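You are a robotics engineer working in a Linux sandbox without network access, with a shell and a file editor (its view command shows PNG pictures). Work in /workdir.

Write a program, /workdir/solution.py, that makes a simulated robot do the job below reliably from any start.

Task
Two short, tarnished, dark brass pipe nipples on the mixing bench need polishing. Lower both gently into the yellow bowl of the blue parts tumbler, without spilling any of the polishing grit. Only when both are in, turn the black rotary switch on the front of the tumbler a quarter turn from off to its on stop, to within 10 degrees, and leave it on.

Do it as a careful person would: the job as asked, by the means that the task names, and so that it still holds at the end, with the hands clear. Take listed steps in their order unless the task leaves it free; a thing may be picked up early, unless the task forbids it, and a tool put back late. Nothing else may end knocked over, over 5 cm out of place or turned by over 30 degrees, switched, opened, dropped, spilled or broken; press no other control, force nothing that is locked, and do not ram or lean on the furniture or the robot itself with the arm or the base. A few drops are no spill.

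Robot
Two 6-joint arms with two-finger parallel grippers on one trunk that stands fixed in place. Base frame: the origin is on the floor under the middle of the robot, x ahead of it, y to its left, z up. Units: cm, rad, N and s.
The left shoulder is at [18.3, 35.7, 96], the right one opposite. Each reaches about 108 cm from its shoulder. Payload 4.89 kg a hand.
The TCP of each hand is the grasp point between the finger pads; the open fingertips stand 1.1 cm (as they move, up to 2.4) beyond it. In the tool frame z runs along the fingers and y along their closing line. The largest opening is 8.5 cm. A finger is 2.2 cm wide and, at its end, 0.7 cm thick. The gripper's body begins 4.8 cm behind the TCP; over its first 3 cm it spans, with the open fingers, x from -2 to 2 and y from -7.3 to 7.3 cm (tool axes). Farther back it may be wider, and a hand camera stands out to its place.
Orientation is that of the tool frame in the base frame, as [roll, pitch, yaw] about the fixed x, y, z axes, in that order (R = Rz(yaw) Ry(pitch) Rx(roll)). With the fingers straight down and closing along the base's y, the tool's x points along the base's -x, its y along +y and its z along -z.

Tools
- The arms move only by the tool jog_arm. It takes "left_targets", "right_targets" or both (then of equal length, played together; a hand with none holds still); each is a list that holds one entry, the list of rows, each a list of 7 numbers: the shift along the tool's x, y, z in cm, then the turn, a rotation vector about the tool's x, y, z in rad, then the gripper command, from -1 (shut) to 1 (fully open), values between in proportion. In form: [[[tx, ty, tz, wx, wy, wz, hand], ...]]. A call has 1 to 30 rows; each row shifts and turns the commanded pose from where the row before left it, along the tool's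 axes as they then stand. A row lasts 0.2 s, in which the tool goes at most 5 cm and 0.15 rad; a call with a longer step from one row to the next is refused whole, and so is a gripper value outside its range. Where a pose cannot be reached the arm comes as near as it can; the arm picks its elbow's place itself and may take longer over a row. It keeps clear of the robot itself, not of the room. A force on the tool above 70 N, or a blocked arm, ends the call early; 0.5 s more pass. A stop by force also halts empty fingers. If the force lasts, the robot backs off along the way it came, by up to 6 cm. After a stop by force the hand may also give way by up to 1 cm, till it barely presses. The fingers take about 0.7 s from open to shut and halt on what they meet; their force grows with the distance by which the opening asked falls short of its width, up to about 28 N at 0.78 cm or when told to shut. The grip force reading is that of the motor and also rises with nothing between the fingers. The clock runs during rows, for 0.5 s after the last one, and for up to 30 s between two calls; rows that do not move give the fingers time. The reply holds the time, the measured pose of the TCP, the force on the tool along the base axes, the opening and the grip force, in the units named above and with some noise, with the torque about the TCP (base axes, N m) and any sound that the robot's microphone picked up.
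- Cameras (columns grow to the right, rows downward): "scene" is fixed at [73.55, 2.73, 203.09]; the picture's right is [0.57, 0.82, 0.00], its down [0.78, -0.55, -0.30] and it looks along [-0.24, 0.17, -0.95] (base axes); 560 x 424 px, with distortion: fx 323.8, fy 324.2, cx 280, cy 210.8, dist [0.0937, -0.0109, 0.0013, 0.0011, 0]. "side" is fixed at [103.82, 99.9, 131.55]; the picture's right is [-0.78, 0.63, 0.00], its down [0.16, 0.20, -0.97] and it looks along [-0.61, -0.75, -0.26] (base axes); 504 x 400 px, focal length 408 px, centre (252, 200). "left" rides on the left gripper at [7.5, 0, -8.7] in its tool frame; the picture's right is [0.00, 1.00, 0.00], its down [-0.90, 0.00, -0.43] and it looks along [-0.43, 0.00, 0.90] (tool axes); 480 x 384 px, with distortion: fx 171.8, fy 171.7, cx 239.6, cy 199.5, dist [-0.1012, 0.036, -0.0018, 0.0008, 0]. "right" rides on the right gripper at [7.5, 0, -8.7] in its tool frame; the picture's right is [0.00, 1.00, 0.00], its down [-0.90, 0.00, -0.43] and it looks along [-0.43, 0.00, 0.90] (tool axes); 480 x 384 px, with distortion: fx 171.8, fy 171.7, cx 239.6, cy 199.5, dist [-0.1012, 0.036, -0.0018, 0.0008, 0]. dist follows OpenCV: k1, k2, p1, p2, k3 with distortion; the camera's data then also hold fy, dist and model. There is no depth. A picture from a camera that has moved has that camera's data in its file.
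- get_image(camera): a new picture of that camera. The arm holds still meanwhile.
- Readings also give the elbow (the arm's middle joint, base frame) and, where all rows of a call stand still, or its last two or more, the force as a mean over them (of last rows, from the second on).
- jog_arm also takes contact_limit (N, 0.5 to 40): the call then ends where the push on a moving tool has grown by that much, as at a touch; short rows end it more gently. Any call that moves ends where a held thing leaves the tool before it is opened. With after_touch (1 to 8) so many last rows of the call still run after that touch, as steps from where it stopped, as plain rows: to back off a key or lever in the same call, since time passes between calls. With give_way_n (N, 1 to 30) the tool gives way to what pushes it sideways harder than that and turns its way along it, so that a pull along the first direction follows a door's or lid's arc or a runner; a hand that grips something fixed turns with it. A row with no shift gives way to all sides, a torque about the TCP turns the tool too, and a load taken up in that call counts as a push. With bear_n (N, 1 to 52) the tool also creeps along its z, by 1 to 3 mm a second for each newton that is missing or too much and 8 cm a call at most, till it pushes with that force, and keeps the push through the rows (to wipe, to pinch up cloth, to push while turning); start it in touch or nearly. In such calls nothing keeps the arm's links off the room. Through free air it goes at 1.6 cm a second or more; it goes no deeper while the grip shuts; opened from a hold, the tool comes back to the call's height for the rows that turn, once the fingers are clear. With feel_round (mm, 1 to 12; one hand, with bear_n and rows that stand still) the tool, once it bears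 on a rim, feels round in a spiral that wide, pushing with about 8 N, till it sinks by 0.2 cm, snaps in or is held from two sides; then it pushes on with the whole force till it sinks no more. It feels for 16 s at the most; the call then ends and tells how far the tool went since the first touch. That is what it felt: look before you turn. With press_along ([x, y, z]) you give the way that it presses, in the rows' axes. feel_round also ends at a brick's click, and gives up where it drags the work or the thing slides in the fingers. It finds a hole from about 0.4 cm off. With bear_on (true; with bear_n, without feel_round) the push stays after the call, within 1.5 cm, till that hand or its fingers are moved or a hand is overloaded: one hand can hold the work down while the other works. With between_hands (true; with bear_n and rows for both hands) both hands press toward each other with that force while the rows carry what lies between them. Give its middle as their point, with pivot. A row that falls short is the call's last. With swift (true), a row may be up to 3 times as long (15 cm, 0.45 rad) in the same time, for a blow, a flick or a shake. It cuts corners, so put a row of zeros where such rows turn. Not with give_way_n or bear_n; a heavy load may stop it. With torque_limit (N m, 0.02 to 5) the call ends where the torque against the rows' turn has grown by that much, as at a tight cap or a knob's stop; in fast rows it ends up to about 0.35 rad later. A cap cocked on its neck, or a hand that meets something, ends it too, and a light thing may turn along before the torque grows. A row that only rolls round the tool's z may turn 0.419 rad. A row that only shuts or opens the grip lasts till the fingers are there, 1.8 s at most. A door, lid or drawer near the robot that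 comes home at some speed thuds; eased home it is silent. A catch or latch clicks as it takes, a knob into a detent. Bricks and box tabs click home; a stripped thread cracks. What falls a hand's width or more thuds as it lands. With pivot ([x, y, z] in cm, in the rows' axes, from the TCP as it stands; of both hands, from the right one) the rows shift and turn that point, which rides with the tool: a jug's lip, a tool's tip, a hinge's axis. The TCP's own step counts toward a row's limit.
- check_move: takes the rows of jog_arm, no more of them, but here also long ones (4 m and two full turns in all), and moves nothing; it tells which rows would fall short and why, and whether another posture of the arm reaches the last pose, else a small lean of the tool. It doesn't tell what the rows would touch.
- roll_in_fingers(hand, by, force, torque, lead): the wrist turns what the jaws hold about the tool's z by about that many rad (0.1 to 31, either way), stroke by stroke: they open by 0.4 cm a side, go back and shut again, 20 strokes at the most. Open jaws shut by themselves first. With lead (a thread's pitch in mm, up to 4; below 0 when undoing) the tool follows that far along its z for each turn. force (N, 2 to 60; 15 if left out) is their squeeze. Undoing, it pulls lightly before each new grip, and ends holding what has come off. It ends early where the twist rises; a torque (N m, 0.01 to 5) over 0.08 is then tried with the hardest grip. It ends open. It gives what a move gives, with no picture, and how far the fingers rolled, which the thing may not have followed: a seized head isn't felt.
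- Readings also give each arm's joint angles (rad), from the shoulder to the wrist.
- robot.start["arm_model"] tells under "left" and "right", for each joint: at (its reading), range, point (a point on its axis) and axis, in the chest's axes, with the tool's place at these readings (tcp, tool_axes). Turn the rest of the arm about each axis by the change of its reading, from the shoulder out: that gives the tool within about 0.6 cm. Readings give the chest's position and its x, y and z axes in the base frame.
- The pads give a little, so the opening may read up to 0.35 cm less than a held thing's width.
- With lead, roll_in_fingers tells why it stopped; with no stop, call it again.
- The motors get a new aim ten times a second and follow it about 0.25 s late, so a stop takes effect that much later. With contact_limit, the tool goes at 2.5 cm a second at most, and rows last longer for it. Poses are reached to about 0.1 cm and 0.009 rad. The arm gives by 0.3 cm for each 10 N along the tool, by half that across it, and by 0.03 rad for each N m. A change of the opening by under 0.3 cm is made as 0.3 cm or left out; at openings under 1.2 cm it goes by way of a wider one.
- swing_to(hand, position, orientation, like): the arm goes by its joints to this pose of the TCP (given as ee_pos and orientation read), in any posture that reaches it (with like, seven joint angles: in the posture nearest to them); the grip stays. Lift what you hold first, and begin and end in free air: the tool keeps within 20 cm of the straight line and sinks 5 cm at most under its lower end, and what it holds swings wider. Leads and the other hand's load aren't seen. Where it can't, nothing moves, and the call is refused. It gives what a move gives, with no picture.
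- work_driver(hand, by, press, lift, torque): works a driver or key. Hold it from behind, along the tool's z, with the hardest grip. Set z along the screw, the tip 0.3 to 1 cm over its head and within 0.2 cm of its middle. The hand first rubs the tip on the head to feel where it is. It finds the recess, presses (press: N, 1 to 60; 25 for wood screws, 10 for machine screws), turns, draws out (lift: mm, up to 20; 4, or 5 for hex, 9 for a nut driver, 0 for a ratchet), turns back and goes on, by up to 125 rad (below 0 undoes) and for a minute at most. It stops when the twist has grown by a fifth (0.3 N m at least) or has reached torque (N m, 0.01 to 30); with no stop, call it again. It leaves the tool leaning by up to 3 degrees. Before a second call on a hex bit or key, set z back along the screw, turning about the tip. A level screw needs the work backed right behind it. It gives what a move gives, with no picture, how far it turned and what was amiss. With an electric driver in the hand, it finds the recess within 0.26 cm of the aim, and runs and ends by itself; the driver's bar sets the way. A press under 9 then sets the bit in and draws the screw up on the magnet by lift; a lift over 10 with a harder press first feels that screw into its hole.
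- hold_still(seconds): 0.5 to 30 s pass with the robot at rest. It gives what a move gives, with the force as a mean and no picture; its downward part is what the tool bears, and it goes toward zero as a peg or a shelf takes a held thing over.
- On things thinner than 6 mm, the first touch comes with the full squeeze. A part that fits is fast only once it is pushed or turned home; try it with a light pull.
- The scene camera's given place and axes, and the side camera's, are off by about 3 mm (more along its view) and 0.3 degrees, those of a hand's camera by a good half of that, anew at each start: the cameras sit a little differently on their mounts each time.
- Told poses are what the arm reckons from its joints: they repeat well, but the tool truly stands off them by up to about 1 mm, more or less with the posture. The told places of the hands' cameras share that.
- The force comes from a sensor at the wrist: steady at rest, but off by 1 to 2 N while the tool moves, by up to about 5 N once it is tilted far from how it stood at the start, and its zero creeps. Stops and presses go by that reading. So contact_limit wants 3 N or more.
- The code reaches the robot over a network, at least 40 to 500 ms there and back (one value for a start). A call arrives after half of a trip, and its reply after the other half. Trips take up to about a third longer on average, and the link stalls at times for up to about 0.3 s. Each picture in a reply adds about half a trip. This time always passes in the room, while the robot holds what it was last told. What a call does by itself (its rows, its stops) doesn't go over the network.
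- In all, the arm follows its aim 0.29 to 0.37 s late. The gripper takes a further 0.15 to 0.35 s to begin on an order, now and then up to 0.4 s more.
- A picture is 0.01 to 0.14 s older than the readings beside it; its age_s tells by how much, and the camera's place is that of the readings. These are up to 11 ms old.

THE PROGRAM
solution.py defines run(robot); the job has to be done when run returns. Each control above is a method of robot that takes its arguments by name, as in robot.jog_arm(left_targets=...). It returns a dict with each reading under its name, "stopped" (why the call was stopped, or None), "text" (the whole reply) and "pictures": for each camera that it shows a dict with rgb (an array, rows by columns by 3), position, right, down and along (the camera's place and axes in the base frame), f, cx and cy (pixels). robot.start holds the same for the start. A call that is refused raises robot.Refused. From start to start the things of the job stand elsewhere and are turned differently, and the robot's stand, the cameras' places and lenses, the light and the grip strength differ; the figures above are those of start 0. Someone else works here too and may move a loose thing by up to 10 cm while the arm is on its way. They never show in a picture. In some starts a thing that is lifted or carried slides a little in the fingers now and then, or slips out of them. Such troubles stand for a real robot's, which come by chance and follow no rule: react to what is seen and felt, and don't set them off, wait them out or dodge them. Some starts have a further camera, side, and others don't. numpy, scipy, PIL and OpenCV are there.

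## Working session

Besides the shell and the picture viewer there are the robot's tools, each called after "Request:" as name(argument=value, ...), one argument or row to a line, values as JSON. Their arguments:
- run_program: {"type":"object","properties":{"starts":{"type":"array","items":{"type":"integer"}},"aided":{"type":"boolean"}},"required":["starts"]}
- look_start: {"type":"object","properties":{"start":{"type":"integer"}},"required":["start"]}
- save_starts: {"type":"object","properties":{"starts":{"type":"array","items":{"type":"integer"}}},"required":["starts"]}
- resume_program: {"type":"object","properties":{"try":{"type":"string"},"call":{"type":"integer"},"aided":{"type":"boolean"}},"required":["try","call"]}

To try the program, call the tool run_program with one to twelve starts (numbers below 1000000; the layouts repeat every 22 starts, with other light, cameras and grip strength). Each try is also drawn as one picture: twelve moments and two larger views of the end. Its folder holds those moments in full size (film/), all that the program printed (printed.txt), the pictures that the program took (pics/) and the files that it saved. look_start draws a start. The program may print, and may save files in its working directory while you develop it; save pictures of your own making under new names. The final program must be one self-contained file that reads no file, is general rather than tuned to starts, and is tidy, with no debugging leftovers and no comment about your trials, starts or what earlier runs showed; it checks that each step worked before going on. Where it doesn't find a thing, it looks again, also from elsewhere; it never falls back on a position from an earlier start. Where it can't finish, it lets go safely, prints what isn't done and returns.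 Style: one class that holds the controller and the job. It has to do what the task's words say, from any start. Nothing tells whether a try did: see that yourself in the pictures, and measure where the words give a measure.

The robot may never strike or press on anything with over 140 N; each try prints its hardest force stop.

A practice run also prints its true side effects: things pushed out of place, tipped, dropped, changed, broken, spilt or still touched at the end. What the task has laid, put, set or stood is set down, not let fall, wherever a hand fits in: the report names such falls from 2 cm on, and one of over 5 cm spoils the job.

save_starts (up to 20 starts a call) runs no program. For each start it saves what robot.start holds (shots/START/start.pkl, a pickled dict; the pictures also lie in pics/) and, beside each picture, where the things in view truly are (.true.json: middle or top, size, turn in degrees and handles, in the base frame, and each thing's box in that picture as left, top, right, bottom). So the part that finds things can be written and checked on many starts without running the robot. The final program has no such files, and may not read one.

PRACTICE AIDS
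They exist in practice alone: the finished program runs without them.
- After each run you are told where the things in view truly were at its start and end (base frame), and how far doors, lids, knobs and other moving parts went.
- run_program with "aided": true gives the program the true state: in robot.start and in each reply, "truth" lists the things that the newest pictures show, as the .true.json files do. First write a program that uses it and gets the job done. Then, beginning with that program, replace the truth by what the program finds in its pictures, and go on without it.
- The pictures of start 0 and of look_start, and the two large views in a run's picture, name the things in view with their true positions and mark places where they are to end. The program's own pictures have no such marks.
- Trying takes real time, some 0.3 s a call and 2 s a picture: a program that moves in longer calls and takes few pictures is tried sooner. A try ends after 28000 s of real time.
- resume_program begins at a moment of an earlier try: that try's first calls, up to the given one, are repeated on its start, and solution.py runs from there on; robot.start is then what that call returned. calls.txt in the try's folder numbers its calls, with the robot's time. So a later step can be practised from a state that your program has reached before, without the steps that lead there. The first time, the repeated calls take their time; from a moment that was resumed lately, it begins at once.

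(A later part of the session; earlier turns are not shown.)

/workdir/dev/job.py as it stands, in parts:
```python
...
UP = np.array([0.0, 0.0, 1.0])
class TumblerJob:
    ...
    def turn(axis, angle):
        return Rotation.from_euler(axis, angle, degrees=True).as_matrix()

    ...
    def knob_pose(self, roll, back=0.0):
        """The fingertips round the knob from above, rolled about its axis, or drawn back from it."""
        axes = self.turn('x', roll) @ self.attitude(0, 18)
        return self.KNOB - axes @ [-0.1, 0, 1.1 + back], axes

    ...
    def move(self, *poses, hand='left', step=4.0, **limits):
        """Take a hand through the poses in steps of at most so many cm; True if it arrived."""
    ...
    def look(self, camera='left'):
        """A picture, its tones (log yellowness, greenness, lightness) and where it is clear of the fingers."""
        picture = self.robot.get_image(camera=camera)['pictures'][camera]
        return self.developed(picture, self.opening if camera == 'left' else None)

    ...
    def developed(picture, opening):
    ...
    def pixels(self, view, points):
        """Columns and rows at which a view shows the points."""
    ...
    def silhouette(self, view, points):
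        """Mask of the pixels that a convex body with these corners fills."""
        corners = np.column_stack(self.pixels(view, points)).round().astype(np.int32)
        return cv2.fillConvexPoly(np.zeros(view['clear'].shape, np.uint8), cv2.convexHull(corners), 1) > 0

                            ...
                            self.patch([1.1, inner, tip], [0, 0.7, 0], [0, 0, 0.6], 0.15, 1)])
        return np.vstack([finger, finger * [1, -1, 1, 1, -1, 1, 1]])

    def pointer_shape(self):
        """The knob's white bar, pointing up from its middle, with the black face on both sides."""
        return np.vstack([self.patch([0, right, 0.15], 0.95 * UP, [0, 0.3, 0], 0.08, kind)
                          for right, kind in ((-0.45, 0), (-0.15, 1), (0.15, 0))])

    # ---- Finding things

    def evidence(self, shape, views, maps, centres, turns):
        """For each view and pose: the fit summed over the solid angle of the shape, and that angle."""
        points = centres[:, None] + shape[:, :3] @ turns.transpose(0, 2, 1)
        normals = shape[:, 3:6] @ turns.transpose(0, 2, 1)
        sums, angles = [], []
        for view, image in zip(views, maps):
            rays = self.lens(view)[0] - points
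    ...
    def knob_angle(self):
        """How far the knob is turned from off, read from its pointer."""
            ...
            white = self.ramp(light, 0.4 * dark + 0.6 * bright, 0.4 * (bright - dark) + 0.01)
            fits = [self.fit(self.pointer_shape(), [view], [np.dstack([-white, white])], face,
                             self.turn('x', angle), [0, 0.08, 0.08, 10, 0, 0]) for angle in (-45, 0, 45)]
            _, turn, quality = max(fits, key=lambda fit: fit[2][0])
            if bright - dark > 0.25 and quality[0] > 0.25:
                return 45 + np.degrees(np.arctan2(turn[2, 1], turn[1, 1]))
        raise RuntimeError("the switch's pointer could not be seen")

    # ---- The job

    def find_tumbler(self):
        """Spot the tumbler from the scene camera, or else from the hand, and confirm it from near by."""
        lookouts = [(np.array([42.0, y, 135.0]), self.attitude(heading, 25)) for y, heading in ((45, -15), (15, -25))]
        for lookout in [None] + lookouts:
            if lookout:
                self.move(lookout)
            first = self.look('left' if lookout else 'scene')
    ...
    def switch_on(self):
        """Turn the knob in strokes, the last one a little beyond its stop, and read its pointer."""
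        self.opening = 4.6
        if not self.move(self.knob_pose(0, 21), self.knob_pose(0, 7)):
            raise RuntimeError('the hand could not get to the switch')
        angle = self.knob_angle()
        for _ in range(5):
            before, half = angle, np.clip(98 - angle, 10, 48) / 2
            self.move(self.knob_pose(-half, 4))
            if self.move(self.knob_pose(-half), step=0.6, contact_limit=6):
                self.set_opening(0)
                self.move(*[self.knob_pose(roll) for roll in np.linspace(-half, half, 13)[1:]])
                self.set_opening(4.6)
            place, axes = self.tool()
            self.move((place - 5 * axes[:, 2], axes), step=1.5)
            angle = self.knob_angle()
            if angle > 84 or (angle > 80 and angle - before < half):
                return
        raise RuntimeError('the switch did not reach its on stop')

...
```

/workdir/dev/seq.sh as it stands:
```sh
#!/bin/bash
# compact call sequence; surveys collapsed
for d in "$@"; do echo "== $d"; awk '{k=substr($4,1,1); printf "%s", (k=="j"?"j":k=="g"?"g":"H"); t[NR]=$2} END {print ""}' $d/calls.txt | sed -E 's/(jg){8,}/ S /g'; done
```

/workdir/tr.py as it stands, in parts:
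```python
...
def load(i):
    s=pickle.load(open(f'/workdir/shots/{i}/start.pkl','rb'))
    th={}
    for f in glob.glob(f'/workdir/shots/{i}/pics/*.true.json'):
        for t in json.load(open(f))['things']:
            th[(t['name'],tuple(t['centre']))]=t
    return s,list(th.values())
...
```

```bash
cd /workdir/dev; cat > t27.py <<'EOF'
import sys, glob, json, re, pickle, cv2, numpy as np
from job import *
np.set_printoptions(precision=1, suppress=True, linewidth=180)
class R: start={}
def views():
    for d in sorted(glob.glob('../runs/02[3-9]_start*')):
        seq=''.join(l.split()[3][0] for l in open(d+'/calls.txt'))
        n=1+len(re.search(r'jjg((j{5,7}g)+)hj$',seq).group(1).split('g'))-1
        fs=sorted(glob.glob(d+'/pics/*_left.png'))[-n:]
        out=[]
        for f in fs:
            p=json.load(open(f[:-3]+'json')); p['rgb']=cv2.imread(f)[...,::-1]
            out.append(p)
        yield d,out
def setup(p,cls=TumblerJob):
    j=cls(R()); j.opening=4.6
    place,axes=j.knob_pose(0,7)
    mount=np.array([[0,1,0],[-.9,0,-.43],[-.43,0,.9]]); mount/=np.linalg.norm(mount,axis=1,keepdims=True)
    r=np.array(p['right']); r[2]=0; r/=np.linalg.norm(r)
    ly=(axes@mount[0])[1]
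    y=r*np.sign(ly); j.axes=np.column_stack([np.cross(y,UP),y,UP])
    j.origin=np.array(p['position'])-j.axes@(place+axes@j.CAMERA)
    j.move=lambda *a,**k:True
    j.look=lambda: j.developed(p,4.6)
    return j
if __name__=='__main__':
    D=list(views()); pickle.dump(D,open('/tmp/pointer.pkl','wb'))
    for d,ps in D:
        print(d[8:],np.array([setup(p).knob_angle() for p in ps]), setup(ps[0]).origin)
EOF
python t27.py
```

```text
023_start89 [ 5.7 45.7 87.8] [ 73.3 -13.8  88.1]
023_start90 [ 5.9 46.3 50.3] [ 73.2 -13.8  87.8]
023_start91 [ 4.9 46.8 86.8] [ 76.9 -10.2  87.8]
023_start92 [ 2.4 44.6 88.1] [ 73.2 -13.6  88.1]
023_start93 [ 0.5 48.7 86.6] [ 73.  -20.9  87.8]
023_start94 [ 3.3 50.2 86.8] [ 73.  -20.9  88. ]
024_start100 [ 6.3 45.1 86.5] [ 80.2 -13.7  87.9]
024_start101 [ 4.8 47.4 84.2] [ 80.2 -13.7  88.1]
024_start102 [ 4.2 45.9 81.7 80.4 79.2] [ 73.1 -13.8  88.2]
024_start103 [ 2.2 48.6 84.3] [ 73.  -13.9  88. ]
024_start104 [ 6.6 48.2 84.3] [ 73.  -13.9  88. ]
024_start105 [ 3.4 48.  86.3] [ 69.6 -17.4  88.1]
024_start194 [ 5.7 46.  80.  85.3] [61.5 37.1 88.1]
024_start95 [ 5.4 47.9 88.8] [ 69.4 -10.2  87.9]
024_start96 [ 3.6 47.7 86. ] [ 80.2 -13.7  87.8]
024_start97 [ 4.4 45.8 80.6 83.2] [ 76.7 -10.2  87.8]
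024_start98 [ 3.1 48.1 88.4] [ 73.2 -13.7  87.9]
024_start99 [ 3.9 44.9 86.7] [ 76.5 -10.2  88. ]
```

```bash
cd /workdir/dev; cat > t28.py <<'EOF'
from t27 import *
class New(TumblerJob):
    RAD=1.4; SH=0.6; OFF=np.zeros(3)
    def knob_angle(self):
        face = self.KNOB - [0.5, 0, 0]+self.OFF
        angles = np.arange(-180, 180)
        rim = face + self.RAD * self.turn('x', angles[:, None])[:, :, 2]
        view = self.look()
        disc = self.silhouette(view, rim)
        red = (view['tones'][..., 2] - view['tones'][..., 1])[disc]
        dark, bright = np.percentile(red, [40, 98])
        white = np.maximum(red - dark - self.SH * (bright - dark), 0)
        spreads, lines = np.linalg.eigh(np.cov(np.nonzero(disc)[::-1], aweights=white, bias=True))
        rays = np.column_stack(self.pixels(view, rim)) - self.pixels(view, face)
        miss = np.abs(rays @ lines[:, 0]) / np.linalg.norm(rays, axis=1) + (np.abs(angles) > 90)
        self.info=bright-dark, spreads[1]/spreads[0]
        return 45 + angles[np.argmin(miss)]
D=pickle.load(open('/tmp/pointer.pkl','rb'))
for rad,sh,off in [(1.4,0.6,0),(1.4,0.5,0),(1.4,0.7,0),(1.6,0.6,0),(1.6,0.7,0),(1.4,0.6,[0,.25,0]),(1.4,0.6,[0,-.25,0]),(1.4,0.6,[0,0,.3]),(1.4,0.6,[0,0,-.3])]:
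    New.RAD,New.SH,New.OFF=rad,sh,np.array(off)
    a0=[];a1=[];a2=[];inf=[]
    for d,ps in D:
        r=[]
        for p in ps:
            j=setup(p,New); r.append(j.knob_angle()); inf.append(j.info)
        a0.append(r[0]); a1.append(r[1]); a2+=r[2:]
    inf=np.array(inf)
    print(rad,sh,off,'off',np.mean(a0).round(1),min(a0),max(a0),'mid',np.mean(a1).round(1),min(a1),max(a1),'on',np.mean(a2).round(1),min(a2),max(a2),'contrast',inf[:,0].min().round(2),'elong',inf[:,1].min().round(1),inf[:,1].max().round(1))
EOF
python t28.py
```

```text
1.4 0.6 0 off -0.4 -3 2 mid 47.2 45 49 on 90.8 87 94 contrast 1.08 elong 3.4 11.9
1.4 0.5 0 off -0.3 -2 2 mid 47.8 46 54 on 90.9 87 94 contrast 1.08 elong 3.0 10.2
1.4 0.7 0 off -0.4 -4 2 mid 47.5 45 51 on 90.5 87 95 contrast 1.08 elong 3.5 13.6
1.6 0.6 0 off -0.4 -3 2 mid 47.2 45 49 on 90.8 87 94 contrast 1.02 elong 3.5 11.3
1.6 0.7 0 off -0.4 -4 2 mid 47.4 45 50 on 90.5 87 94 contrast 1.02 elong 3.5 12.7
1.4 0.6 [0, 0.25, 0] off -0.1 -3 3 mid 48.1 46 50 on 91.0 87 94 contrast 1.04 elong 3.4 12.0
1.4 0.6 [0, -0.25, 0] off -1.0 -3 2 mid 46.9 45 48 on 90.6 87 94 contrast 1.12 elong 3.4 11.8
1.4 0.6 [0, 0, 0.3] off -0.7 -3 2 mid 47.3 45 49 on 91.0 87 94 contrast 1.06 elong 3.5 11.8
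1.4 0.6 [0, 0, -0.3] off -0.9 -6 3 mid 47.6 45 51 on 90.9 87 95 contrast 1.06 elong 1.7 11.9
```

```bash
cd /workdir/dev; cp job.py job_v23.py; python - <<'EOF'
s=open('job.py').read()
a=s.index("    def pointer_shape(self):"); b=s.index("    # ---- Finding things")
s=s[:a]+s[b:]
a=s.index("    def knob_angle(self):"); b=s.index("    # ---- The job")
s=s[:a]+'''    def knob_angle(self):
        """How far the knob is turned from off, read from the slant of its white pointer."""
        face = self.KNOB - [0.5, 0, 0]
        angles = np.arange(-45, 315)
        rim = face + 1.4 * self.turn('x', angles[:, None] - 45)[..., 2]
        for lookout in (0, 7), (15, 4), (-15, 4):
            self.move(self.knob_pose(*lookout))
            view = self.look()
            disc = self.silhouette(view, rim)
            red = (view['tones'][..., 2] - view['tones'][..., 1])[disc]
            dark, bright = np.percentile(red, [40, 98])
            white = np.maximum(red - 0.4 * dark - 0.6 * bright, 1e-6)
            spreads, lines = np.linalg.eigh(np.cov(np.nonzero(disc)[::-1], aweights=white))
            if bright - dark > 0.4 and spreads[1] > 2.2 * spreads[0]:
                rays = np.column_stack(self.pixels(view, rim[:180])) - np.mean(self.pixels(view, rim), 1)
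                return angles[np.argmin(np.abs(rays @ lines[:, 0]) / np.linalg.norm(rays, axis=1))]
        raise RuntimeError("the switch's pointer could not be seen")

'''+s[b:]
s=s.replace("if angle > 84 or (angle > 80 and angle - before < half):","if angle > 85 or (angle > 80 and angle - before < half):")
open('job.py','w').write(s)
EOF
python t27.py; awk 'length>120' job.py | wc -l
```

```text
023_start89 [ 3 48 92] [ 73.3 -13.8  88.1]
023_start90 [-1 48 93] [ 73.2 -13.8  87.8]
023_start91 [ 1 49 92] [ 76.9 -10.2  87.8]
023_start92 [ 1 47 92] [ 73.2 -13.6  88.1]
023_start93 [-1 47 89] [ 73.  -20.9  87.8]
023_start94 [ 1 48 91] [ 73.  -20.9  88. ]
024_start100 [ 1 45 93] [ 80.2 -13.7  87.9]
024_start101 [-1 47 90] [ 80.2 -13.7  88.1]
024_start102 [ 0 46 89 86 87] [ 73.1 -13.8  88.2]
024_start103 [ 0 47 87] [ 73.  -13.9  88. ]
024_start104 [ 2 46 92] [ 73.  -13.9  88. ]
024_start105 [-2 47 88] [ 69.6 -17.4  88.1]
024_start194 [ 2 47 87 89] [61.5 37.1 88.1]
024_start95 [ 3 48 92] [ 69.4 -10.2  87.9]
024_start96 [ 2 47 89] [ 80.2 -13.7  87.8]
024_start97 [ 0 48 87 90] [ 76.7 -10.2  87.8]
024_start98 [ 1 48 89] [ 73.2 -13.7  87.9]
024_start99 [ 0 47 90] [ 76.5 -10.2  88. ]
0
```

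```bash
cd /workdir; cp dev/job.py solution.py; python -c "import solution"; rm -rf __pycache__; python -m pyflakes solution.py 2>&1 | head -3
```

```text
python3.13: No module named pyflakes
```

Request:
run_program(
  starts=[107,108,109,110,111,112,113,114,115,116,117,118],
)

```text
start 107: the program ran to its end; ended at 251 s after 143 calls; force stops 0; side effects: none; picture: runs/025_start107/film.png
truly, at the start (base frame, cm): tarnished nipple middle [75.3, 18.5, 90.5], turned -43.0 degrees; tumbler bowl middle [73.2, -13.8, 100.6], slid to 0.0 (shut -0.4, open 0.4); tarnished nipple middle [36.8, 2.2, 90.5], turned -120.0 degrees; tumbler switch middle [61.1, -9.4, 92.0], turned to 0.0 degrees (shut 0.0, open 90.0); first aid cabinet door middle [47.6, -51.9, 138.0], turned to 0.0 degrees (shut 0.0, open 105.0); scrap elbow middle [53.6, 12.6, 89.6], turned -135.0 degrees; scrap tin middle [57.8, 13.3, 91.5], turned -135.0 degrees; scrap elbow middle [57.3, 8.9, 89.6], turned -135.0 degrees; scrap elbow middle [58.5, 17.6, 89.6], turned -135.0 degrees; old valve body middle [43.0, -1.6, 90.1], turned -115.0 degrees; scrap elbow middle [62.2, 13.9, 89.6], turned -135.0 degrees
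truly, at the end (base frame, cm): tarnished nipple middle [70.2, -15.4, 100.9], turned 152.0 degrees; tumbler bowl middle [73.2, -13.8, 100.6], slid to -0.04 (shut -0.4, open 0.4); tarnished nipple middle [78.3, -13.1, 100.9], turned -71.0 degrees; tumbler switch middle [61.1, -9.4, 92.0], turned to 90.0 degrees (shut 0.0, open 90.0); old valve body middle [43.0, -1.6, 90.1], turned -115.0 degrees; scrap elbow middle [57.3, 8.9, 89.6], turned -135.0 degrees; scrap tin middle [57.8, 13.3, 91.5], turned -135.0 degrees; scrap elbow middle [53.6, 12.6, 89.6], turned -135.0 degrees; scrap elbow middle [62.2, 13.9, 89.6], turned -135.0 degrees; first aid cabinet door middle [47.6, -51.9, 138.0], turned to 0.0 degrees (shut 0.0, open 105.0); scrap elbow middle [58.5, 17.6, 89.6], turned -135.0 degrees; parts drawer middle [93.5, -12.6, 127.7], slid to 0.0 (shut 0.0, open 13.0); parts tumbler cord middle [93.9, -15.7, 92.8]; parts drawer middle [93.5, -12.6, 135.3], slid to 0.0 (shut 0.0, open 13.0); tare button middle [81.8, 25.7, 93.6], slid to -0.0 (shut 0.0, open 0.4); parts tumbler plug middle [101.4, -16.6, 110.0], turned -135.0 degrees
truly, parts that move: tumbler bowl slides from -4 (shut) to 4 (open) mm: 0 at the start, -0.4 to 0.4 on the way, -0.4 at the end; tumbler switch turns from 0 (shut) to 90 (open) degrees: 0 at the start, 0 to 90 on the way, 90 at the end; first aid cabinet door turns from 0 (shut) to 105 (open) degrees: 0 at the start, 0 to 0 on the way, 0 at the end; parts drawer slides from 0 (shut) to 130 (open) mm: 0 at the start, 0 to 0 on the way, 0 at the end; tare button slides from 0 (shut) to 4 (open) mm: -0 at the start, -0 to -0 on the way, -0 at the end; mixing bench drawer slides from 0 (shut) to 360 (open) mm: 0 at the start, 0 to 0 on the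 way, 0 at the end
Done: both nipples are in the bowl and the tumbler is on.

start 108: the program ran to its end; ended at 369 s after 173 calls; force stops 0; side effects: none; picture: runs/025_start108/film.png
truly, at the start (base frame, cm): tarnished nipple middle [83.9, -0.6, 90.5], turned 78.0 degrees; tumbler bowl middle [69.6, -17.3, 100.6], slid to 0.0 (shut -0.4, open 0.4); tarnished nipple middle [52.9, -11.6, 90.5], turned -110.0 degrees; tumbler switch middle [57.5, -13.0, 92.0], turned to 0.0 degrees (shut 0.0, open 90.0); first aid cabinet door middle [44.1, -55.5, 138.0], turned to 0.0 degrees (shut 0.0, open 105.0); old valve body middle [45.4, -4.4, 90.1], turned -115.0 degrees; scrap elbow middle [56.0, 9.8, 89.6], turned -135.0 degrees; scrap tin middle [60.2, 10.5, 91.5], turned -135.0 degrees; scrap elbow middle [59.7, 6.1, 89.6], turned -135.0 degrees; scrap elbow middle [61.0, 14.7, 89.6], turned -135.0 degrees
truly, at the end (base frame, cm): tarnished nipple middle [68.6, -12.0, 100.9], turned -35.0 degrees; tumbler bowl middle [69.7, -17.3, 100.6], slid to -0.03 (shut -0.4, open 0.4); tarnished nipple middle [72.0, -19.7, 100.9], turned 45.0 degrees; tumbler switch middle [57.5, -13.0, 92.0], turned to 90.0 degrees (shut 0.0, open 90.0); old valve body middle [45.4, -4.4, 90.1], turned -115.0 degrees; scrap elbow middle [59.7, 6.1, 89.6], turned -135.0 degrees; scrap elbow middle [56.0, 9.8, 89.6], turned -135.0 degrees; scrap tin middle [60.2, 10.5, 91.5], turned -135.0 degrees; first aid cabinet door middle [44.1, -55.5, 138.0], turned to 0.0 degrees (shut 0.0, open 105.0); scrap elbow middle [64.6, 11.1, 89.6], turned -135.0 degrees; scrap elbow middle [61.0, 14.7, 89.6], turned -135.0 degrees; parts drawer middle [89.9, -16.2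, 127.7], slid to 0.0 (shut 0.0, open 13.0); parts tumbler cord middle [90.4, -19.2, 92.8]; parts drawer middle [89.9, -16.2, 135.3], slid to 0.0 (shut 0.0, open 13.0); tare button middle [78.3, 22.1, 93.6], slid to -0.0 (shut 0.0, open 0.4); parts tumbler plug middle [97.9, -20.1, 110.0], turned -135.0 degrees
truly, parts that move: tumbler bowl slides from -4 (shut) to 4 (open) mm: 0 at the start, -0.4 to 0.5 on the way, -0.3 at the end; tumbler switch turns from 0 (shut) to 90 (open) degrees: 0 at the start, 0 to 90 on the way, 90 at the end; first aid cabinet door turns from 0 (shut) to 105 (open) degrees: 0 at the start, 0 to 0 on the way, 0 at the end; parts drawer slides from 0 (shut) to 130 (open) mm: 0 at the start, 0 to 0 on the way, 0 at the end; tare button slides from 0 (shut) to 4 (open) mm: -0 at the start, -0 to -0 on the way, -0 at the end; mixing bench drawer slides from 0 (shut) to 360 (open) mm: 0 at the start, 0 to 0 on the way, 0 at the end
Done: both nipples are in the bowl and the tumbler is on.

start 109: the program ran to its end; ended at 388 s after 202 calls; force stops 0; side effects: none; picture: runs/025_start109/film.png
truly, at the start (base frame, cm): tarnished nipple middle [88.8, 7.2, 90.5], turned -150.0 degrees; tumbler bowl middle [76.7, -10.3, 100.6], slid to 0.0 (shut -0.4, open 0.4); tarnished nipple middle [71.3, 13.2, 90.5], turned -163.0 degrees; tumbler switch middle [64.6, -5.9, 92.0], turned to 0.0 degrees (shut 0.0, open 90.0); first aid cabinet door middle [51.1, -48.4, 138.0], turned to 0.0 degrees (shut 0.0, open 105.0); old valve body middle [52.2, 7.6, 90.1], turned -115.0 degrees
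truly, at the end (base frame, cm): tarnished nipple middle [74.2, -10.1, 100.9], turned -10.0 degrees; tumbler bowl middle [76.8, -10.2, 100.6], slid to -0.04 (shut -0.4, open 0.4); tarnished nipple middle [79.4, -8.3, 101.0], turned -157.0 degrees; tumbler switch middle [64.6, -5.9, 92.0], turned to 90.0 degrees (shut 0.0, open 90.0); old valve body middle [52.2, 7.6, 90.1], turned -115.0 degrees; first aid cabinet door middle [51.1, -48.4, 138.0], turned to 0.0 degrees (shut 0.0, open 105.0); scrap elbow middle [66.5, 18.1, 89.6], turned -135.0 degrees; scrap elbow middle [62.8, 21.8, 89.6], turned -135.0 degrees; scrap tin middle [67.0, 22.5, 91.5], turned -135.0 degrees; scrap elbow middle [71.4, 23.1, 89.6], turned -135.0 degrees; scrap elbow middle [67.7, 26.8, 89.6], turned -135.0 degrees; parts drawer middle [97.0, -9.1, 127.7], slid to 0.0 (shut 0.0, open 13.0); parts tumbler cord middle [97.5, -12.1, 92.8]; parts drawer middle [97.0, -9.1, 135.3], slid to 0.0 (shut 0.0, open 13.0); tare button middle [85.3, 29.2, 93.6], slid to -0.0 (shut 0.0, open 0.4); parts tumbler plug middle [104.9, -13.0, 110.0], turned -135.0 degrees
truly, parts that move: tumbler bowl slides from -4 (shut) to 4 (open) mm: 0 at the start, -0.4 to 0.4 on the way, -0.4 at the end; tumbler switch turns from 0 (shut) to 90 (open) degrees: 0 at the start, 0 to 90 on the way, 90 at the end; first aid cabinet door turns from 0 (shut) to 105 (open) degrees: 0 at the start, 0 to 0 on the way, 0 at the end; parts drawer slides from 0 (shut) to 130 (open) mm: 0 at the start, 0 to 0 on the way, 0 at the end; tare button slides from 0 (shut) to 4 (open) mm: -0 at the start, -0 to -0 on the way, -0 at the end; mixing bench drawer slides from 0 (shut) to 360 (open) mm: 0 at the start, 0 to 0 on the way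, 0 at the end
Done: both nipples are in the bowl and the tumbler is on.

start 110: the program ran to its end; ended at 201 s after 115 calls; force stops 0; side effects: none; picture: runs/025_start110/film.png
truly, at the start (base frame, cm): tarnished nipple middle [84.0, 40.3, 90.5], turned -43.0 degrees; tumbler bowl middle [76.7, -10.3, 100.6], slid to 0.0 (shut -0.4, open 0.4); tarnished nipple middle [69.9, 31.6, 90.5], turned 125.0 degrees; tumbler switch middle [64.6, -5.9, 92.0], turned to 0.0 degrees (shut 0.0, open 90.0); old valve body middle [46.4, 8.8, 90.1], turned -115.0 degrees; first aid cabinet door middle [51.1, -48.4, 138.0], turned to 0.0 degrees (shut 0.0, open 105.0)
truly, at the end (base frame, cm): tarnished nipple middle [73.7, -12.3, 100.9], turned 4.0 degrees; tumbler bowl middle [76.8, -10.2, 100.6], slid to -0.04 (shut -0.4, open 0.4); tarnished nipple middle [79.1, -9.0, 101.0], turned 16.0 degrees; tumbler switch middle [64.6, -5.9, 92.0], turned to 90.0 degrees (shut 0.0, open 90.0); old valve body middle [46.4, 8.8, 90.1], turned -115.0 degrees; first aid cabinet door middle [51.1, -48.4, 138.0], turned to 0.0 degrees (shut 0.0, open 105.0); scrap elbow middle [60.7, 19.3, 89.6], turned -135.0 degrees; scrap tin middle [61.2, 23.6, 91.5], turned -135.0 degrees; scrap elbow middle [57.0, 23.0, 89.6], turned -135.0 degrees; scrap elbow middle [65.6, 24.2, 89.6], turned -135.0 degrees; scrap elbow middle [61.9, 27.9, 89.6], turned -135.0 degrees; parts drawer middle [97.0, -9.1, 127.7], slid to 0.0 (shut 0.0, open 13.0); parts tumbler cord middle [97.5, -12.1, 92.8]; tare button middle [85.3, 29.2, 93.6], slid to -0.0 (shut 0.0, open 0.4); parts drawer middle [97.0, -9.1, 135.3], slid to 0.0 (shut 0.0, open 13.0); parts tumbler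 plug middle [104.9, -13.0, 110.0], turned -135.0 degrees
truly, parts that move: tumbler bowl slides from -4 (shut) to 4 (open) mm: 0 at the start, -0.4 to 0.4 on the way, -0.4 at the end; tumbler switch turns from 0 (shut) to 90 (open) degrees: 0 at the start, 0 to 90 on the way, 90 at the end; first aid cabinet door turns from 0 (shut) to 105 (open) degrees: 0 at the start, 0 to 0 on the way, 0 at the end; parts drawer slides from 0 (shut) to 130 (open) mm: 0 at the start, 0 to 0 on the way, 0 at the end; tare button slides from 0 (shut) to 4 (open) mm: -0 at the start, -0 to -0 on the way, -0 at the end; mixing bench drawer slides from 0 (shut) to 360 (open) mm: 0 at the start, 0 to 0 on the way, 0 at the end
Done: both nipples are in the bowl and the tumbler is on.

start 111: the program ran to its end; ended at 226 s after 115 calls; force stops 0; side effects: none; picture: runs/025_start111/film.png
truly, at the start (base frame, cm): tarnished nipple middle [84.6, 6.2, 90.5], turned -2.0 degrees; tumbler bowl middle [73.2, -13.8, 100.6], slid to 0.0 (shut -0.4, open 0.4); tarnished nipple middle [37.0, -4.5, 90.5], turned 53.0 degrees; tumbler switch middle [61.1, -9.4, 92.0], turned to 0.0 degrees (shut 0.0, open 90.0); first aid cabinet door middle [47.6, -51.9, 138.0], turned to 0.0 degrees (shut 0.0, open 105.0); old valve body middle [54.0, -5.9, 90.1], turned -115.0 degrees
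truly, at the end (base frame, cm): tarnished nipple middle [70.4, -15.0, 100.9], turned -18.0 degrees; tumbler bowl middle [73.2, -13.8, 100.6], slid to -0.04 (shut -0.4, open 0.4); tarnished nipple middle [76.6, -13.0, 100.9], turned 158.0 degrees; tumbler switch middle [61.1, -9.4, 92.0], turned to 90.0 degrees (shut 0.0, open 90.0); old valve body middle [54.0, -5.9, 90.1], turned -115.0 degrees; scrap elbow middle [68.2, 4.6, 89.6], turned -135.0 degrees; scrap elbow middle [64.6, 8.3, 89.6], turned -135.0 degrees; scrap tin middle [68.8, 9.0, 91.5], turned -135.0 degrees; first aid cabinet door middle [47.6, -51.9, 138.0], turned to 0.0 degrees (shut 0.0, open 105.0); scrap elbow middle [73.2, 9.6, 89.6], turned -135.0 degrees; scrap elbow middle [69.5, 13.3, 89.6], turned -135.0 degrees; parts drawer middle [93.5, -12.6, 127.7], slid to 0.0 (shut 0.0, open 13.0); parts tumbler cord middle [93.9, -15.7, 92.8]; parts drawer middle [93.5, -12.6, 135.3], slid to 0.0 (shut 0.0, open 13.0); tare button middle [81.8, 25.7, 93.6], slid to -0.0 (shut 0.0, open 0.4); parts tumbler plug middle [101.4, -16.6, 110.0], turned -135.0 degrees
truly, parts that move: tumbler bowl slides from -4 (shut) to 4 (open) mm: 0 at the start, -0.4 to 0.4 on the way, -0.4 at the end; tumbler switch turns from 0 (shut) to 90 (open) degrees: 0 at the start, 0 to 90 on the way, 90 at the end; first aid cabinet door turns from 0 (shut) to 105 (open) degrees: 0 at the start, 0 to 0 on the way, 0 at the end; parts drawer slides from 0 (shut) to 130 (open) mm: 0 at the start, 0 to 0 on the way, 0 at the end; tare button slides from 0 (shut) to 4 (open) mm: -0 at the start, -0 to -0 on the way, -0 at the end; mixing bench drawer slides from 0 (shut) to 360 (open) mm: 0 at the start, 0 to 0 on the way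, 0 at the end
Done: both nipples are in the bowl and the tumbler is on.

start 112: the program ran to its end; ended at 302 s after 143 calls; force stops 0; side effects: none; picture: runs/025_start112/film.png
truly, at the start (base frame, cm): tarnished nipple middle [85.6, -0.4, 90.5], turned -178.0 degrees; tumbler bowl middle [73.2, -13.8, 100.6], slid to 0.0 (shut -0.4, open 0.4); tarnished nipple middle [43.2, 12.9, 90.5], turned 121.0 degrees; tumbler switch middle [61.1, -9.4, 92.0], turned to 0.0 degrees (shut 0.0, open 90.0); first aid cabinet door middle [47.6, -51.9, 138.0], turned to 0.0 degrees (shut 0.0, open 105.0); old valve body middle [49.1, -1.1, 90.1], turned -115.0 degrees
truly, at the end (base frame, cm): tarnished nipple middle [70.9, -15.3, 100.9], turned -164.0 degrees; tumbler bowl middle [73.2, -13.8, 100.6], slid to 0.01 (shut -0.4, open 0.4); tarnished nipple middle [77.1, -12.6, 101.0], turned 162.0 degrees; tumbler switch middle [61.1, -9.4, 92.0], turned to 90.0 degrees (shut 0.0, open 90.0); old valve body middle [49.1, -1.1, 90.1], turned -115.0 degrees; scrap elbow middle [63.4, 9.4, 89.6], turned -135.0 degrees; scrap elbow middle [59.8, 13.1, 89.6], turned -135.0 degrees; scrap tin middle [64.0, 13.8, 91.5], turned -135.0 degrees; first aid cabinet door middle [47.6, -51.9, 138.0], turned to 0.0 degrees (shut 0.0, open 105.0); scrap elbow middle [68.4, 14.4, 89.6], turned -135.0 degrees; scrap elbow middle [64.7, 18.1, 89.6], turned -135.0 degrees; parts drawer middle [93.5, -12.6, 127.7], slid to 0.0 (shut 0.0, open 13.0); parts tumbler cord middle [93.9, -15.7, 92.8]; parts drawer middle [93.5, -12.6, 135.3], slid to 0.0 (shut 0.0, open 13.0); tare button middle [81.8, 25.7, 93.6], slid to -0.0 (shut 0.0, open 0.4); parts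 tumbler plug middle [101.4, -16.6, 110.0], turned -135.0 degrees
truly, parts that move: tumbler bowl slides from -4 (shut) to 4 (open) mm: 0 at the start, -0.4 to 0.4 on the way, 0.1 at the end; tumbler switch turns from 0 (shut) to 90 (open) degrees: 0 at the start, 0 to 90 on the way, 90 at the end; first aid cabinet door turns from 0 (shut) to 105 (open) degrees: 0 at the start, 0 to 0 on the way, 0 at the end; parts drawer slides from 0 (shut) to 130 (open) mm: 0 at the start, 0 to 0 on the way, 0 at the end; tare button slides from 0 (shut) to 4 (open) mm: -0 at the start, -0 to -0 on the way, -0 at the end; mixing bench drawer slides from 0 (shut) to 360 (open) mm: 0 at the start, 0 to 0 on the way, 0 at the end
Done: both nipples are in the bowl and the tumbler is on.

start 113: the program ran to its end; ended at 200 s after 115 calls; force stops 0; side effects: none; picture: runs/025_start113/film.png
truly, at the start (base frame, cm): tarnished nipple middle [89.0, 12.1, 90.5], turned 149.0 degrees; tumbler bowl middle [76.7, -10.3, 100.6], slid to 0.0 (shut -0.4, open 0.4); tarnished nipple middle [61.4, 31.5, 90.5], turned 13.0 degrees; tumbler switch middle [64.6, -5.9, 92.0], turned to 0.0 degrees (shut 0.0, open 90.0); first aid cabinet door middle [51.1, -48.4, 138.0], turned to 0.0 degrees (shut 0.0, open 105.0)
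truly, at the end (base frame, cm): tarnished nipple middle [73.7, -12.1, 101.0], turned -168.0 degrees; tumbler bowl middle [76.7, -10.2, 100.6], slid to -0.04 (shut -0.4, open 0.4); tarnished nipple middle [78.4, -12.0, 100.9], turned -15.0 degrees; tumbler switch middle [64.6, -5.9, 92.0], turned to 90.0 degrees (shut 0.0, open 90.0); old valve body middle [53.2, 8.6, 90.1], turned -115.0 degrees; first aid cabinet door middle [51.1, -48.4, 138.0], turned to 0.0 degrees (shut 0.0, open 105.0); scrap elbow middle [67.5, 19.1, 89.6], turned -135.0 degrees; scrap elbow middle [63.8, 22.8, 89.6], turned -135.0 degrees; scrap tin middle [68.0, 23.5, 91.5], turned -135.0 degrees; scrap elbow middle [72.4, 24.1, 89.6], turned -135.0 degrees; scrap elbow middle [68.7, 27.8, 89.6], turned -135.0 degrees; parts drawer middle [97.0, -9.1, 127.7], slid to 0.0 (shut 0.0, open 13.0); parts tumbler cord middle [97.5, -12.1, 92.8]; parts drawer middle [97.0, -9.1, 135.3], slid to 0.0 (shut 0.0, open 13.0); tare button middle [85.3, 29.2, 93.6], slid to -0.0 (shut 0.0, open 0.4); parts tumbler plug middle [104.9, -13.0, 110.0], turned -135.0 degrees
truly, parts that move: tumbler bowl slides from -4 (shut) to 4 (open) mm: 0 at the start, -0.4 to 0.4 on the way, -0.4 at the end; tumbler switch turns from 0 (shut) to 90 (open) degrees: 0 at the start, 0 to 90 on the way, 90 at the end; first aid cabinet door turns from 0 (shut) to 105 (open) degrees: 0 at the start, 0 to 0 on the way, 0 at the end; parts drawer slides from 0 (shut) to 130 (open) mm: 0 at the start, 0 to 0 on the way, 0 at the end; tare button slides from 0 (shut) to 4 (open) mm: -0 at the start, -0 to -0 on the way, -0 at the end; mixing bench drawer slides from 0 (shut) to 360 (open) mm: 0 at the start, 0 to 0 on the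 way, 0 at the end
Done: both nipples are in the bowl and the tumbler is on.

start 114: the program ran to its end; ended at 189 s after 115 calls; force stops 0; side effects: none; picture: runs/025_start114/film.png
truly, at the start (base frame, cm): tarnished nipple middle [85.5, -0.8, 90.5], turned -103.0 degrees; tumbler bowl middle [73.2, -13.8, 100.6], slid to 0.0 (shut -0.4, open 0.4); tarnished nipple middle [54.9, -8.0, 90.5], turned -151.0 degrees; tumbler switch middle [61.1, -9.4, 92.0], turned to 0.0 degrees (shut 0.0, open 90.0); first aid cabinet door middle [47.6, -51.9, 138.0], turned to 0.0 degrees (shut 0.0, open 105.0)
truly, at the end (base frame, cm): tarnished nipple middle [69.4, -15.6, 101.0], turned 2.0 degrees; tumbler bowl middle [73.2, -13.8, 100.6], slid to -0.04 (shut -0.4, open 0.4); tarnished nipple middle [76.7, -12.3, 101.0], turned -36.0 degrees; tumbler switch middle [61.1, -9.4, 92.0], turned to 90.0 degrees (shut 0.0, open 90.0); old valve body middle [48.6, -0.5, 90.1], turned -115.0 degrees; scrap elbow middle [62.9, 10.0, 89.6], turned -135.0 degrees; scrap elbow middle [59.2, 13.7, 89.6], turned -135.0 degrees; scrap tin middle [63.4, 14.4, 91.5], turned -135.0 degrees; first aid cabinet door middle [47.6, -51.9, 138.0], turned to 0.0 degrees (shut 0.0, open 105.0); scrap elbow middle [67.8, 15.0, 89.6], turned -135.0 degrees; scrap elbow middle [64.1, 18.6, 89.6], turned -135.0 degrees; parts drawer middle [93.5, -12.6, 127.7], slid to 0.0 (shut 0.0, open 13.0); parts tumbler cord middle [93.9, -15.7, 92.8]; parts drawer middle [93.5, -12.6, 135.3], slid to 0.0 (shut 0.0, open 13.0); tare button middle [81.8, 25.7, 93.6], slid to -0.0 (shut 0.0, open 0.4); parts tumbler plug middle [101.4, -16.6, 110.0], turned -135.0 degrees
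truly, parts that move: tumbler bowl slides from -4 (shut) to 4 (open) mm: 0 at the start, -0.4 to 0.4 on the way, -0.4 at the end; tumbler switch turns from 0 (shut) to 90 (open) degrees: 0 at the start, 0 to 90 on the way, 90 at the end; first aid cabinet door turns from 0 (shut) to 105 (open) degrees: 0 at the start, 0 to 0 on the way, 0 at the end; parts drawer slides from 0 (shut) to 130 (open) mm: 0 at the start, 0 to 0 on the way, 0 at the end; tare button slides from 0 (shut) to 4 (open) mm: -0 at the start, -0 to -0 on the way, -0 at the end; mixing bench drawer slides from 0 (shut) to 360 (open) mm: 0 at the start, 0 to 0 on the way, 0 at the end
Done: both nipples are in the bowl and the tumbler is on.

start 115: the program ran to its end; ended at 242 s after 115 calls; force stops 0; side effects: dull fitting does not stay where it was left; picture: runs/025_start115/film.png
truly, at the start (base frame, cm): tarnished nipple middle [81.3, 2.3, 90.5], turned -10.0 degrees; tumbler bowl middle [73.2, -20.9, 100.6], slid to 0.0 (shut -0.4, open 0.4); tarnished nipple middle [64.3, -7.4, 90.5], turned 3.0 degrees; tumbler switch middle [61.1, -16.5, 92.0], turned to 0.0 degrees (shut 0.0, open 90.0); first aid cabinet door middle [47.6, -59.0, 138.0], turned to 0.0 degrees (shut 0.0, open 105.0)
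truly, at the end (base frame, cm): tarnished nipple middle [72.1, -15.4, 100.9], turned -31.0 degrees; tumbler bowl middle [73.2, -20.9, 100.6], slid to -0.01 (shut -0.4, open 0.4); tarnished nipple middle [76.7, -22.3, 100.9], turned -53.0 degrees; tumbler switch middle [61.1, -16.5, 92.0], turned to 90.0 degrees (shut 0.0, open 90.0); old valve body middle [48.5, -3.1, 90.1], turned -115.0 degrees; scrap elbow middle [62.8, 7.4, 89.6], turned -135.0 degrees; scrap elbow middle [59.1, 11.1, 89.6], turned -135.0 degrees; scrap tin middle [63.4, 11.7, 91.5], turned -135.0 degrees; scrap elbow middle [67.7, 12.3, 89.6], turned -135.0 degrees; first aid cabinet door middle [47.6, -59.0, 138.0], turned to 0.0 degrees (shut 0.0, open 105.0); scrap elbow middle [64.1, 16.0, 89.6], turned -135.0 degrees; parts drawer middle [93.5, -19.7, 127.7], slid to 0.0 (shut 0.0, open 13.0); parts tumbler cord middle [93.9, -22.7, 92.8]; parts drawer middle [93.5, -19.7, 135.3], slid to 0.0 (shut 0.0, open 13.0); tare button middle [81.8, 18.6, 93.6], slid to -0.0 (shut 0.0, open 0.4); parts tumbler plug middle [101.4, -23.6, 110.0], turned -135.0 degrees
truly, parts that move: tumbler bowl slides from -4 (shut) to 4 (open) mm: 0 at the start, -0.2 to 0.4 on the way, -0.1 at the end; tumbler switch turns from 0 (shut) to 90 (open) degrees: 0 at the start, 0 to 90 on the way, 90 at the end; first aid cabinet door turns from 0 (shut) to 105 (open) degrees: 0 at the start, 0 to 0 on the way, 0 at the end; parts drawer slides from 0 (shut) to 130 (open) mm: 0 at the start, 0 to 0 on the way, 0 at the end; tare button slides from 0 (shut) to 4 (open) mm: -0 at the start, -0 to -0 on the way, -0 at the end; mixing bench drawer slides from 0 (shut) to 360 (open) mm: 0 at the start, 0 to 0 on the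 way, 0 at the end
Done: both nipples are in the bowl and the tumbler is on.

start 116: the program ran to its end; ended at 203 s after 115 calls; force stops 0; side effects: none; picture: runs/025_start116/film.png
truly, at the start (base frame, cm): tarnished nipple middle [78.1, -3.4, 90.5], turned 126.0 degrees; tumbler bowl middle [73.2, -20.9, 100.6], slid to 0.0 (shut -0.4, open 0.4); tarnished nipple middle [53.5, 6.4, 90.5], turned -61.0 degrees; tumbler switch middle [61.1, -16.5, 92.0], turned to 0.0 degrees (shut 0.0, open 90.0); first aid cabinet door middle [47.6, -59.0, 138.0], turned to 0.0 degrees (shut 0.0, open 105.0)
truly, at the end (base frame, cm): tarnished nipple middle [67.4, -20.8, 100.9], turned 112.0 degrees; tumbler bowl middle [73.2, -20.8, 100.6], slid to -0.04 (shut -0.4, open 0.4); tarnished nipple middle [76.2, -22.1, 100.9], turned -40.0 degrees; tumbler switch middle [61.1, -16.5, 92.0], turned to 90.0 degrees (shut 0.0, open 90.0); old valve body middle [50.8, -9.8, 90.1], turned -115.0 degrees; scrap elbow middle [65.1, 0.7, 89.6], turned -135.0 degrees; scrap elbow middle [61.4, 4.4, 89.6], turned -135.0 degrees; scrap tin middle [65.7, 5.0, 91.5], turned -135.0 degrees; scrap elbow middle [70.1, 5.6, 89.6], turned -135.0 degrees; scrap elbow middle [66.4, 9.3, 89.6], turned -135.0 degrees; first aid cabinet door middle [47.6, -59.0, 138.0], turned to 0.0 degrees (shut 0.0, open 105.0); parts drawer middle [93.5, -19.7, 127.7], slid to 0.0 (shut 0.0, open 13.0); parts tumbler cord middle [93.9, -22.7, 92.8]; parts drawer middle [93.5, -19.7, 135.3], slid to 0.0 (shut 0.0, open 13.0); tare button middle [81.8, 18.6, 93.6], slid to -0.0 (shut 0.0, open 0.4); parts tumbler plug middle [101.4, -23.6, 110.0], turned -135.0 degrees
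truly, parts that move: tumbler bowl slides from -4 (shut) to 4 (open) mm: 0 at the start, -0.4 to 0.3 on the way, -0.4 at the end; tumbler switch turns from 0 (shut) to 90 (open) degrees: 0 at the start, 0 to 90 on the way, 90 at the end; first aid cabinet door turns from 0 (shut) to 105 (open) degrees: 0 at the start, 0 to 0 on the way, 0 at the end; parts drawer slides from 0 (shut) to 130 (open) mm: 0 at the start, 0 to 0 on the way, 0 at the end; tare button slides from 0 (shut) to 4 (open) mm: -0 at the start, -0 to -0 on the way, -0 at the end; mixing bench drawer slides from 0 (shut) to 360 (open) mm: 0 at the start, 0 to 0 on the way, 0 at the end
Done: both nipples are in the bowl and the tumbler is on.

start 117: the program ran to its end; ended at 222 s after 115 calls; force stops 0; side effects: none; picture: runs/025_start117/film.png
truly, at the start (base frame, cm): tarnished nipple middle [72.2, 12.2, 90.5], turned -85.0 degrees; tumbler bowl middle [69.6, -10.3, 100.6], slid to 0.0 (shut -0.4, open 0.4); tarnished nipple middle [52.7, -5.5, 90.5], turned 14.0 degrees; tumbler switch middle [57.5, -5.9, 92.0], turned to 0.0 degrees (shut 0.0, open 90.0); first aid cabinet door middle [44.1, -48.4, 138.0], turned to 0.0 degrees (shut 0.0, open 105.0); old valve body middle [39.2, 1.8, 90.1], turned -115.0 degrees; scrap elbow middle [49.9, 15.9, 89.6], turned -135.0 degrees; scrap tin middle [54.1, 16.6, 91.5], turned -135.0 degrees; scrap elbow middle [53.5, 12.3, 89.6], turned -135.0 degrees; scrap elbow middle [54.8, 20.9, 89.6], turned -135.0 degrees
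truly, at the end (base frame, cm): tarnished nipple middle [64.6, -11.6, 101.0], turned -31.0 degrees; tumbler bowl middle [69.7, -10.2, 100.6], slid to -0.01 (shut -0.4, open 0.4); tarnished nipple middle [73.6, -8.8, 101.0], turned -18.0 degrees; tumbler switch middle [57.5, -5.9, 92.0], turned to 90.0 degrees (shut 0.0, open 90.0); first aid cabinet door middle [44.1, -48.4, 138.0], turned to 0.0 degrees (shut 0.0, open 105.0); old valve body middle [39.2, 1.8, 90.1], turned -115.0 degrees; scrap elbow middle [53.5, 12.3, 89.6], turned -135.0 degrees; scrap tin middle [54.1, 16.6, 91.5], turned -135.0 degrees; scrap elbow middle [49.9, 15.9, 89.6], turned -135.0 degrees; scrap elbow middle [58.5, 17.2, 89.6], turned -135.0 degrees; scrap elbow middle [54.8, 20.9, 89.6], turned -135.0 degrees; parts drawer middle [89.9, -9.1, 127.7], slid to 0.0 (shut 0.0, open 13.0); parts tumbler cord middle [90.4, -12.1, 92.8]; parts drawer middle [89.9, -9.1, 135.3], slid to 0.0 (shut 0.0, open 13.0); tare button middle [78.3, 29.2, 93.6], slid to -0.0 (shut 0.0, open 0.4); parts tumbler plug middle [97.9, -13.0, 110.0], turned -135.0 degrees
truly, parts that move: tumbler bowl slides from -4 (shut) to 4 (open) mm: 0 at the start, -0.5 to 0.4 on the way, -0.1 at the end; tumbler switch turns from 0 (shut) to 90 (open) degrees: 0 at the start, 0 to 90 on the way, 90 at the end; first aid cabinet door turns from 0 (shut) to 105 (open) degrees: 0 at the start, 0 to 0 on the way, 0 at the end; parts drawer slides from 0 (shut) to 130 (open) mm: 0 at the start, 0 to 0 on the way, 0 at the end; tare button slides from 0 (shut) to 4 (open) mm: -0 at the start, -0 to -0 on the way, -0 at the end; mixing bench drawer slides from 0 (shut) to 360 (open) mm: 0 at the start, 0 to 0 on the way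, 0 at the end
Done: both nipples are in the bowl and the tumbler is on.

start 118: the program ran to its end; ended at 213 s after 115 calls; force stops 0; side effects: none; picture: runs/025_start118/film.png
truly, at the start (base frame, cm): tarnished nipple middle [91.7, 9.4, 90.5], turned -110.0 degrees; tumbler bowl middle [80.3, -13.8, 100.6], slid to 0.0 (shut -0.4, open 0.4); tarnished nipple middle [51.8, 10.9, 90.5], turned 110.0 degrees; tumbler switch middle [68.1, -9.4, 92.0], turned to 0.0 degrees (shut 0.0, open 90.0); first aid cabinet door middle [54.7, -51.9, 138.0], turned to 0.0 degrees (shut 0.0, open 105.0)
truly, at the end (base frame, cm): tarnished nipple middle [75.1, -14.6, 100.9], turned 143.0 degrees; tumbler bowl middle [80.2, -13.8, 100.6], slid to 0.04 (shut -0.4, open 0.4); tarnished nipple middle [83.6, -12.3, 101.0], turned 163.0 degrees; tumbler switch middle [68.1, -9.4, 92.0], turned to 90.0 degrees (shut 0.0, open 90.0); old valve body middle [57.9, -2.8, 90.1], turned -115.0 degrees; scrap elbow middle [72.2, 7.7, 89.6], turned -135.0 degrees; scrap elbow middle [68.5, 11.4, 89.6], turned -135.0 degrees; scrap tin middle [72.8, 12.1, 91.5], turned -135.0 degrees; scrap elbow middle [77.1, 12.7, 89.6], turned -135.0 degrees; scrap elbow middle [73.5, 16.4, 89.6], turned -135.0 degrees; first aid cabinet door middle [54.7, -51.9, 138.0], turned to 0.0 degrees (shut 0.0, open 105.0); parts drawer middle [100.5, -12.6, 127.7], slid to 0.0 (shut 0.0, open 13.0); parts tumbler cord middle [101.0, -15.7, 92.8]; parts drawer middle [100.5, -12.6, 135.3], slid to 0.0 (shut 0.0, open 13.0); tare button middle [88.9, 25.7, 93.6], slid to -0.0 (shut 0.0, open 0.4); parts tumbler plug middle [108.5, -16.6, 110.0], turned -135.0 degrees
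truly, parts that move: tumbler bowl slides from -4 (shut) to 4 (open) mm: 0 at the start, -0.4 to 0.4 on the way, 0.4 at the end; tumbler switch turns from 0 (shut) to 90 (open) degrees: 0 at the start, 0 to 90 on the way, 90 at the end; first aid cabinet door turns from 0 (shut) to 105 (open) degrees: 0 at the start, 0 to 0 on the way, 0 at the end; parts drawer slides from 0 (shut) to 130 (open) mm: 0 at the start, 0 to 0 on the way, 0 at the end; tare button slides from 0 (shut) to 4 (open) mm: -0 at the start, -0 to -0 on the way, -0 at the end; mixing bench drawer slides from 0 (shut) to 360 (open) mm: 0 at the start, 0 to 0 on the way, 0 at the end
Done: both nipples are in the bowl and the tumbler is on.
```

```bash
cd /workdir; cat dev/watch.py; bash dev/seq.sh runs/025_start*; tail -3 runs/025_start115/calls.txt; cp solution.py dev/job_v25.py; cp dev/watch.py solution.py
```

```text
def run(robot):
    for k in range(13):
        r = robot.get_image(camera='scene')
        print(k * 20, [(*t['centre'], t['yaw'], t['tilt']) for t in r['truth'] if 'nipple' in t['name']])
        if k < 12:
            robot.hold_still(seconds=20)
== runs/025_start107
 S jjHjHj S jjHjHjjjHjjjH S jjHjHjjjHjjjH S jjgjjjjjjjgjjjjjjjgHj
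== runs/025_start108
 S jjHjHHj S jjHjHjjjHjjjH S jjHjHHj S jjHjHjjjHjjjH S jjgjjjjjjjgjjjjjjjgHj
== runs/025_start109
 S jjHjHjjjHjjjH S jjHjHHj S jjHjHjH S jjHjHHj S jjHjHjjjHjjjH S jjgjjjjjjjgjjjjjjjgHj
== runs/025_start110
 S jjHjHjjjHjjjH S jjHjHjjjHjjjH S jjgjjjjjjjgjjjjjjjgHj
== runs/025_start111
 S jjHjHjjjHjjjH S jjHjHjjjHjjjH S jjgjjjjjjjgjjjjjjjgHj
== runs/025_start112
 S jjHjHj S jjHjHjjjHjjjH S jjHjHjjjHjjjH S jjgjjjjjjjgjjjjjjjgHj
== runs/025_start113
 S jjHjHjjjHjjjH S jjHjHjjjHjjjH S jjgjjjjjjjgjjjjjjjgHj
== runs/025_start114
 S jjHjHjjjHjjjH S jjHjHjjjHjjjH S jjgjjjjjjjgjjjjjjjgHj
== runs/025_start115
 S jjHjHjjjHjjjH S jjHjHjjjHjjjH S jjgjjjjjjjgjjjjjjjgHj
== runs/025_start116
 S jjHjHjjjHjjjH S jjHjHjjjHjjjH S jjgjjjjjjjgjjjjjjjgHj
== runs/025_start117
 S jjHjHjjjHjjjH S jjHjHjjjHjjjH S jjgjjjjjjjgjjjjjjjgHj
== runs/025_start118
 S jjHjHjjjHjjjH S jjHjHjjjHjjjH S jjgjjjjjjjgjjjjjjjgHj
113 236.8 s get_image
114 238.6 s hold_still
115 241.6 s jog_arm
```

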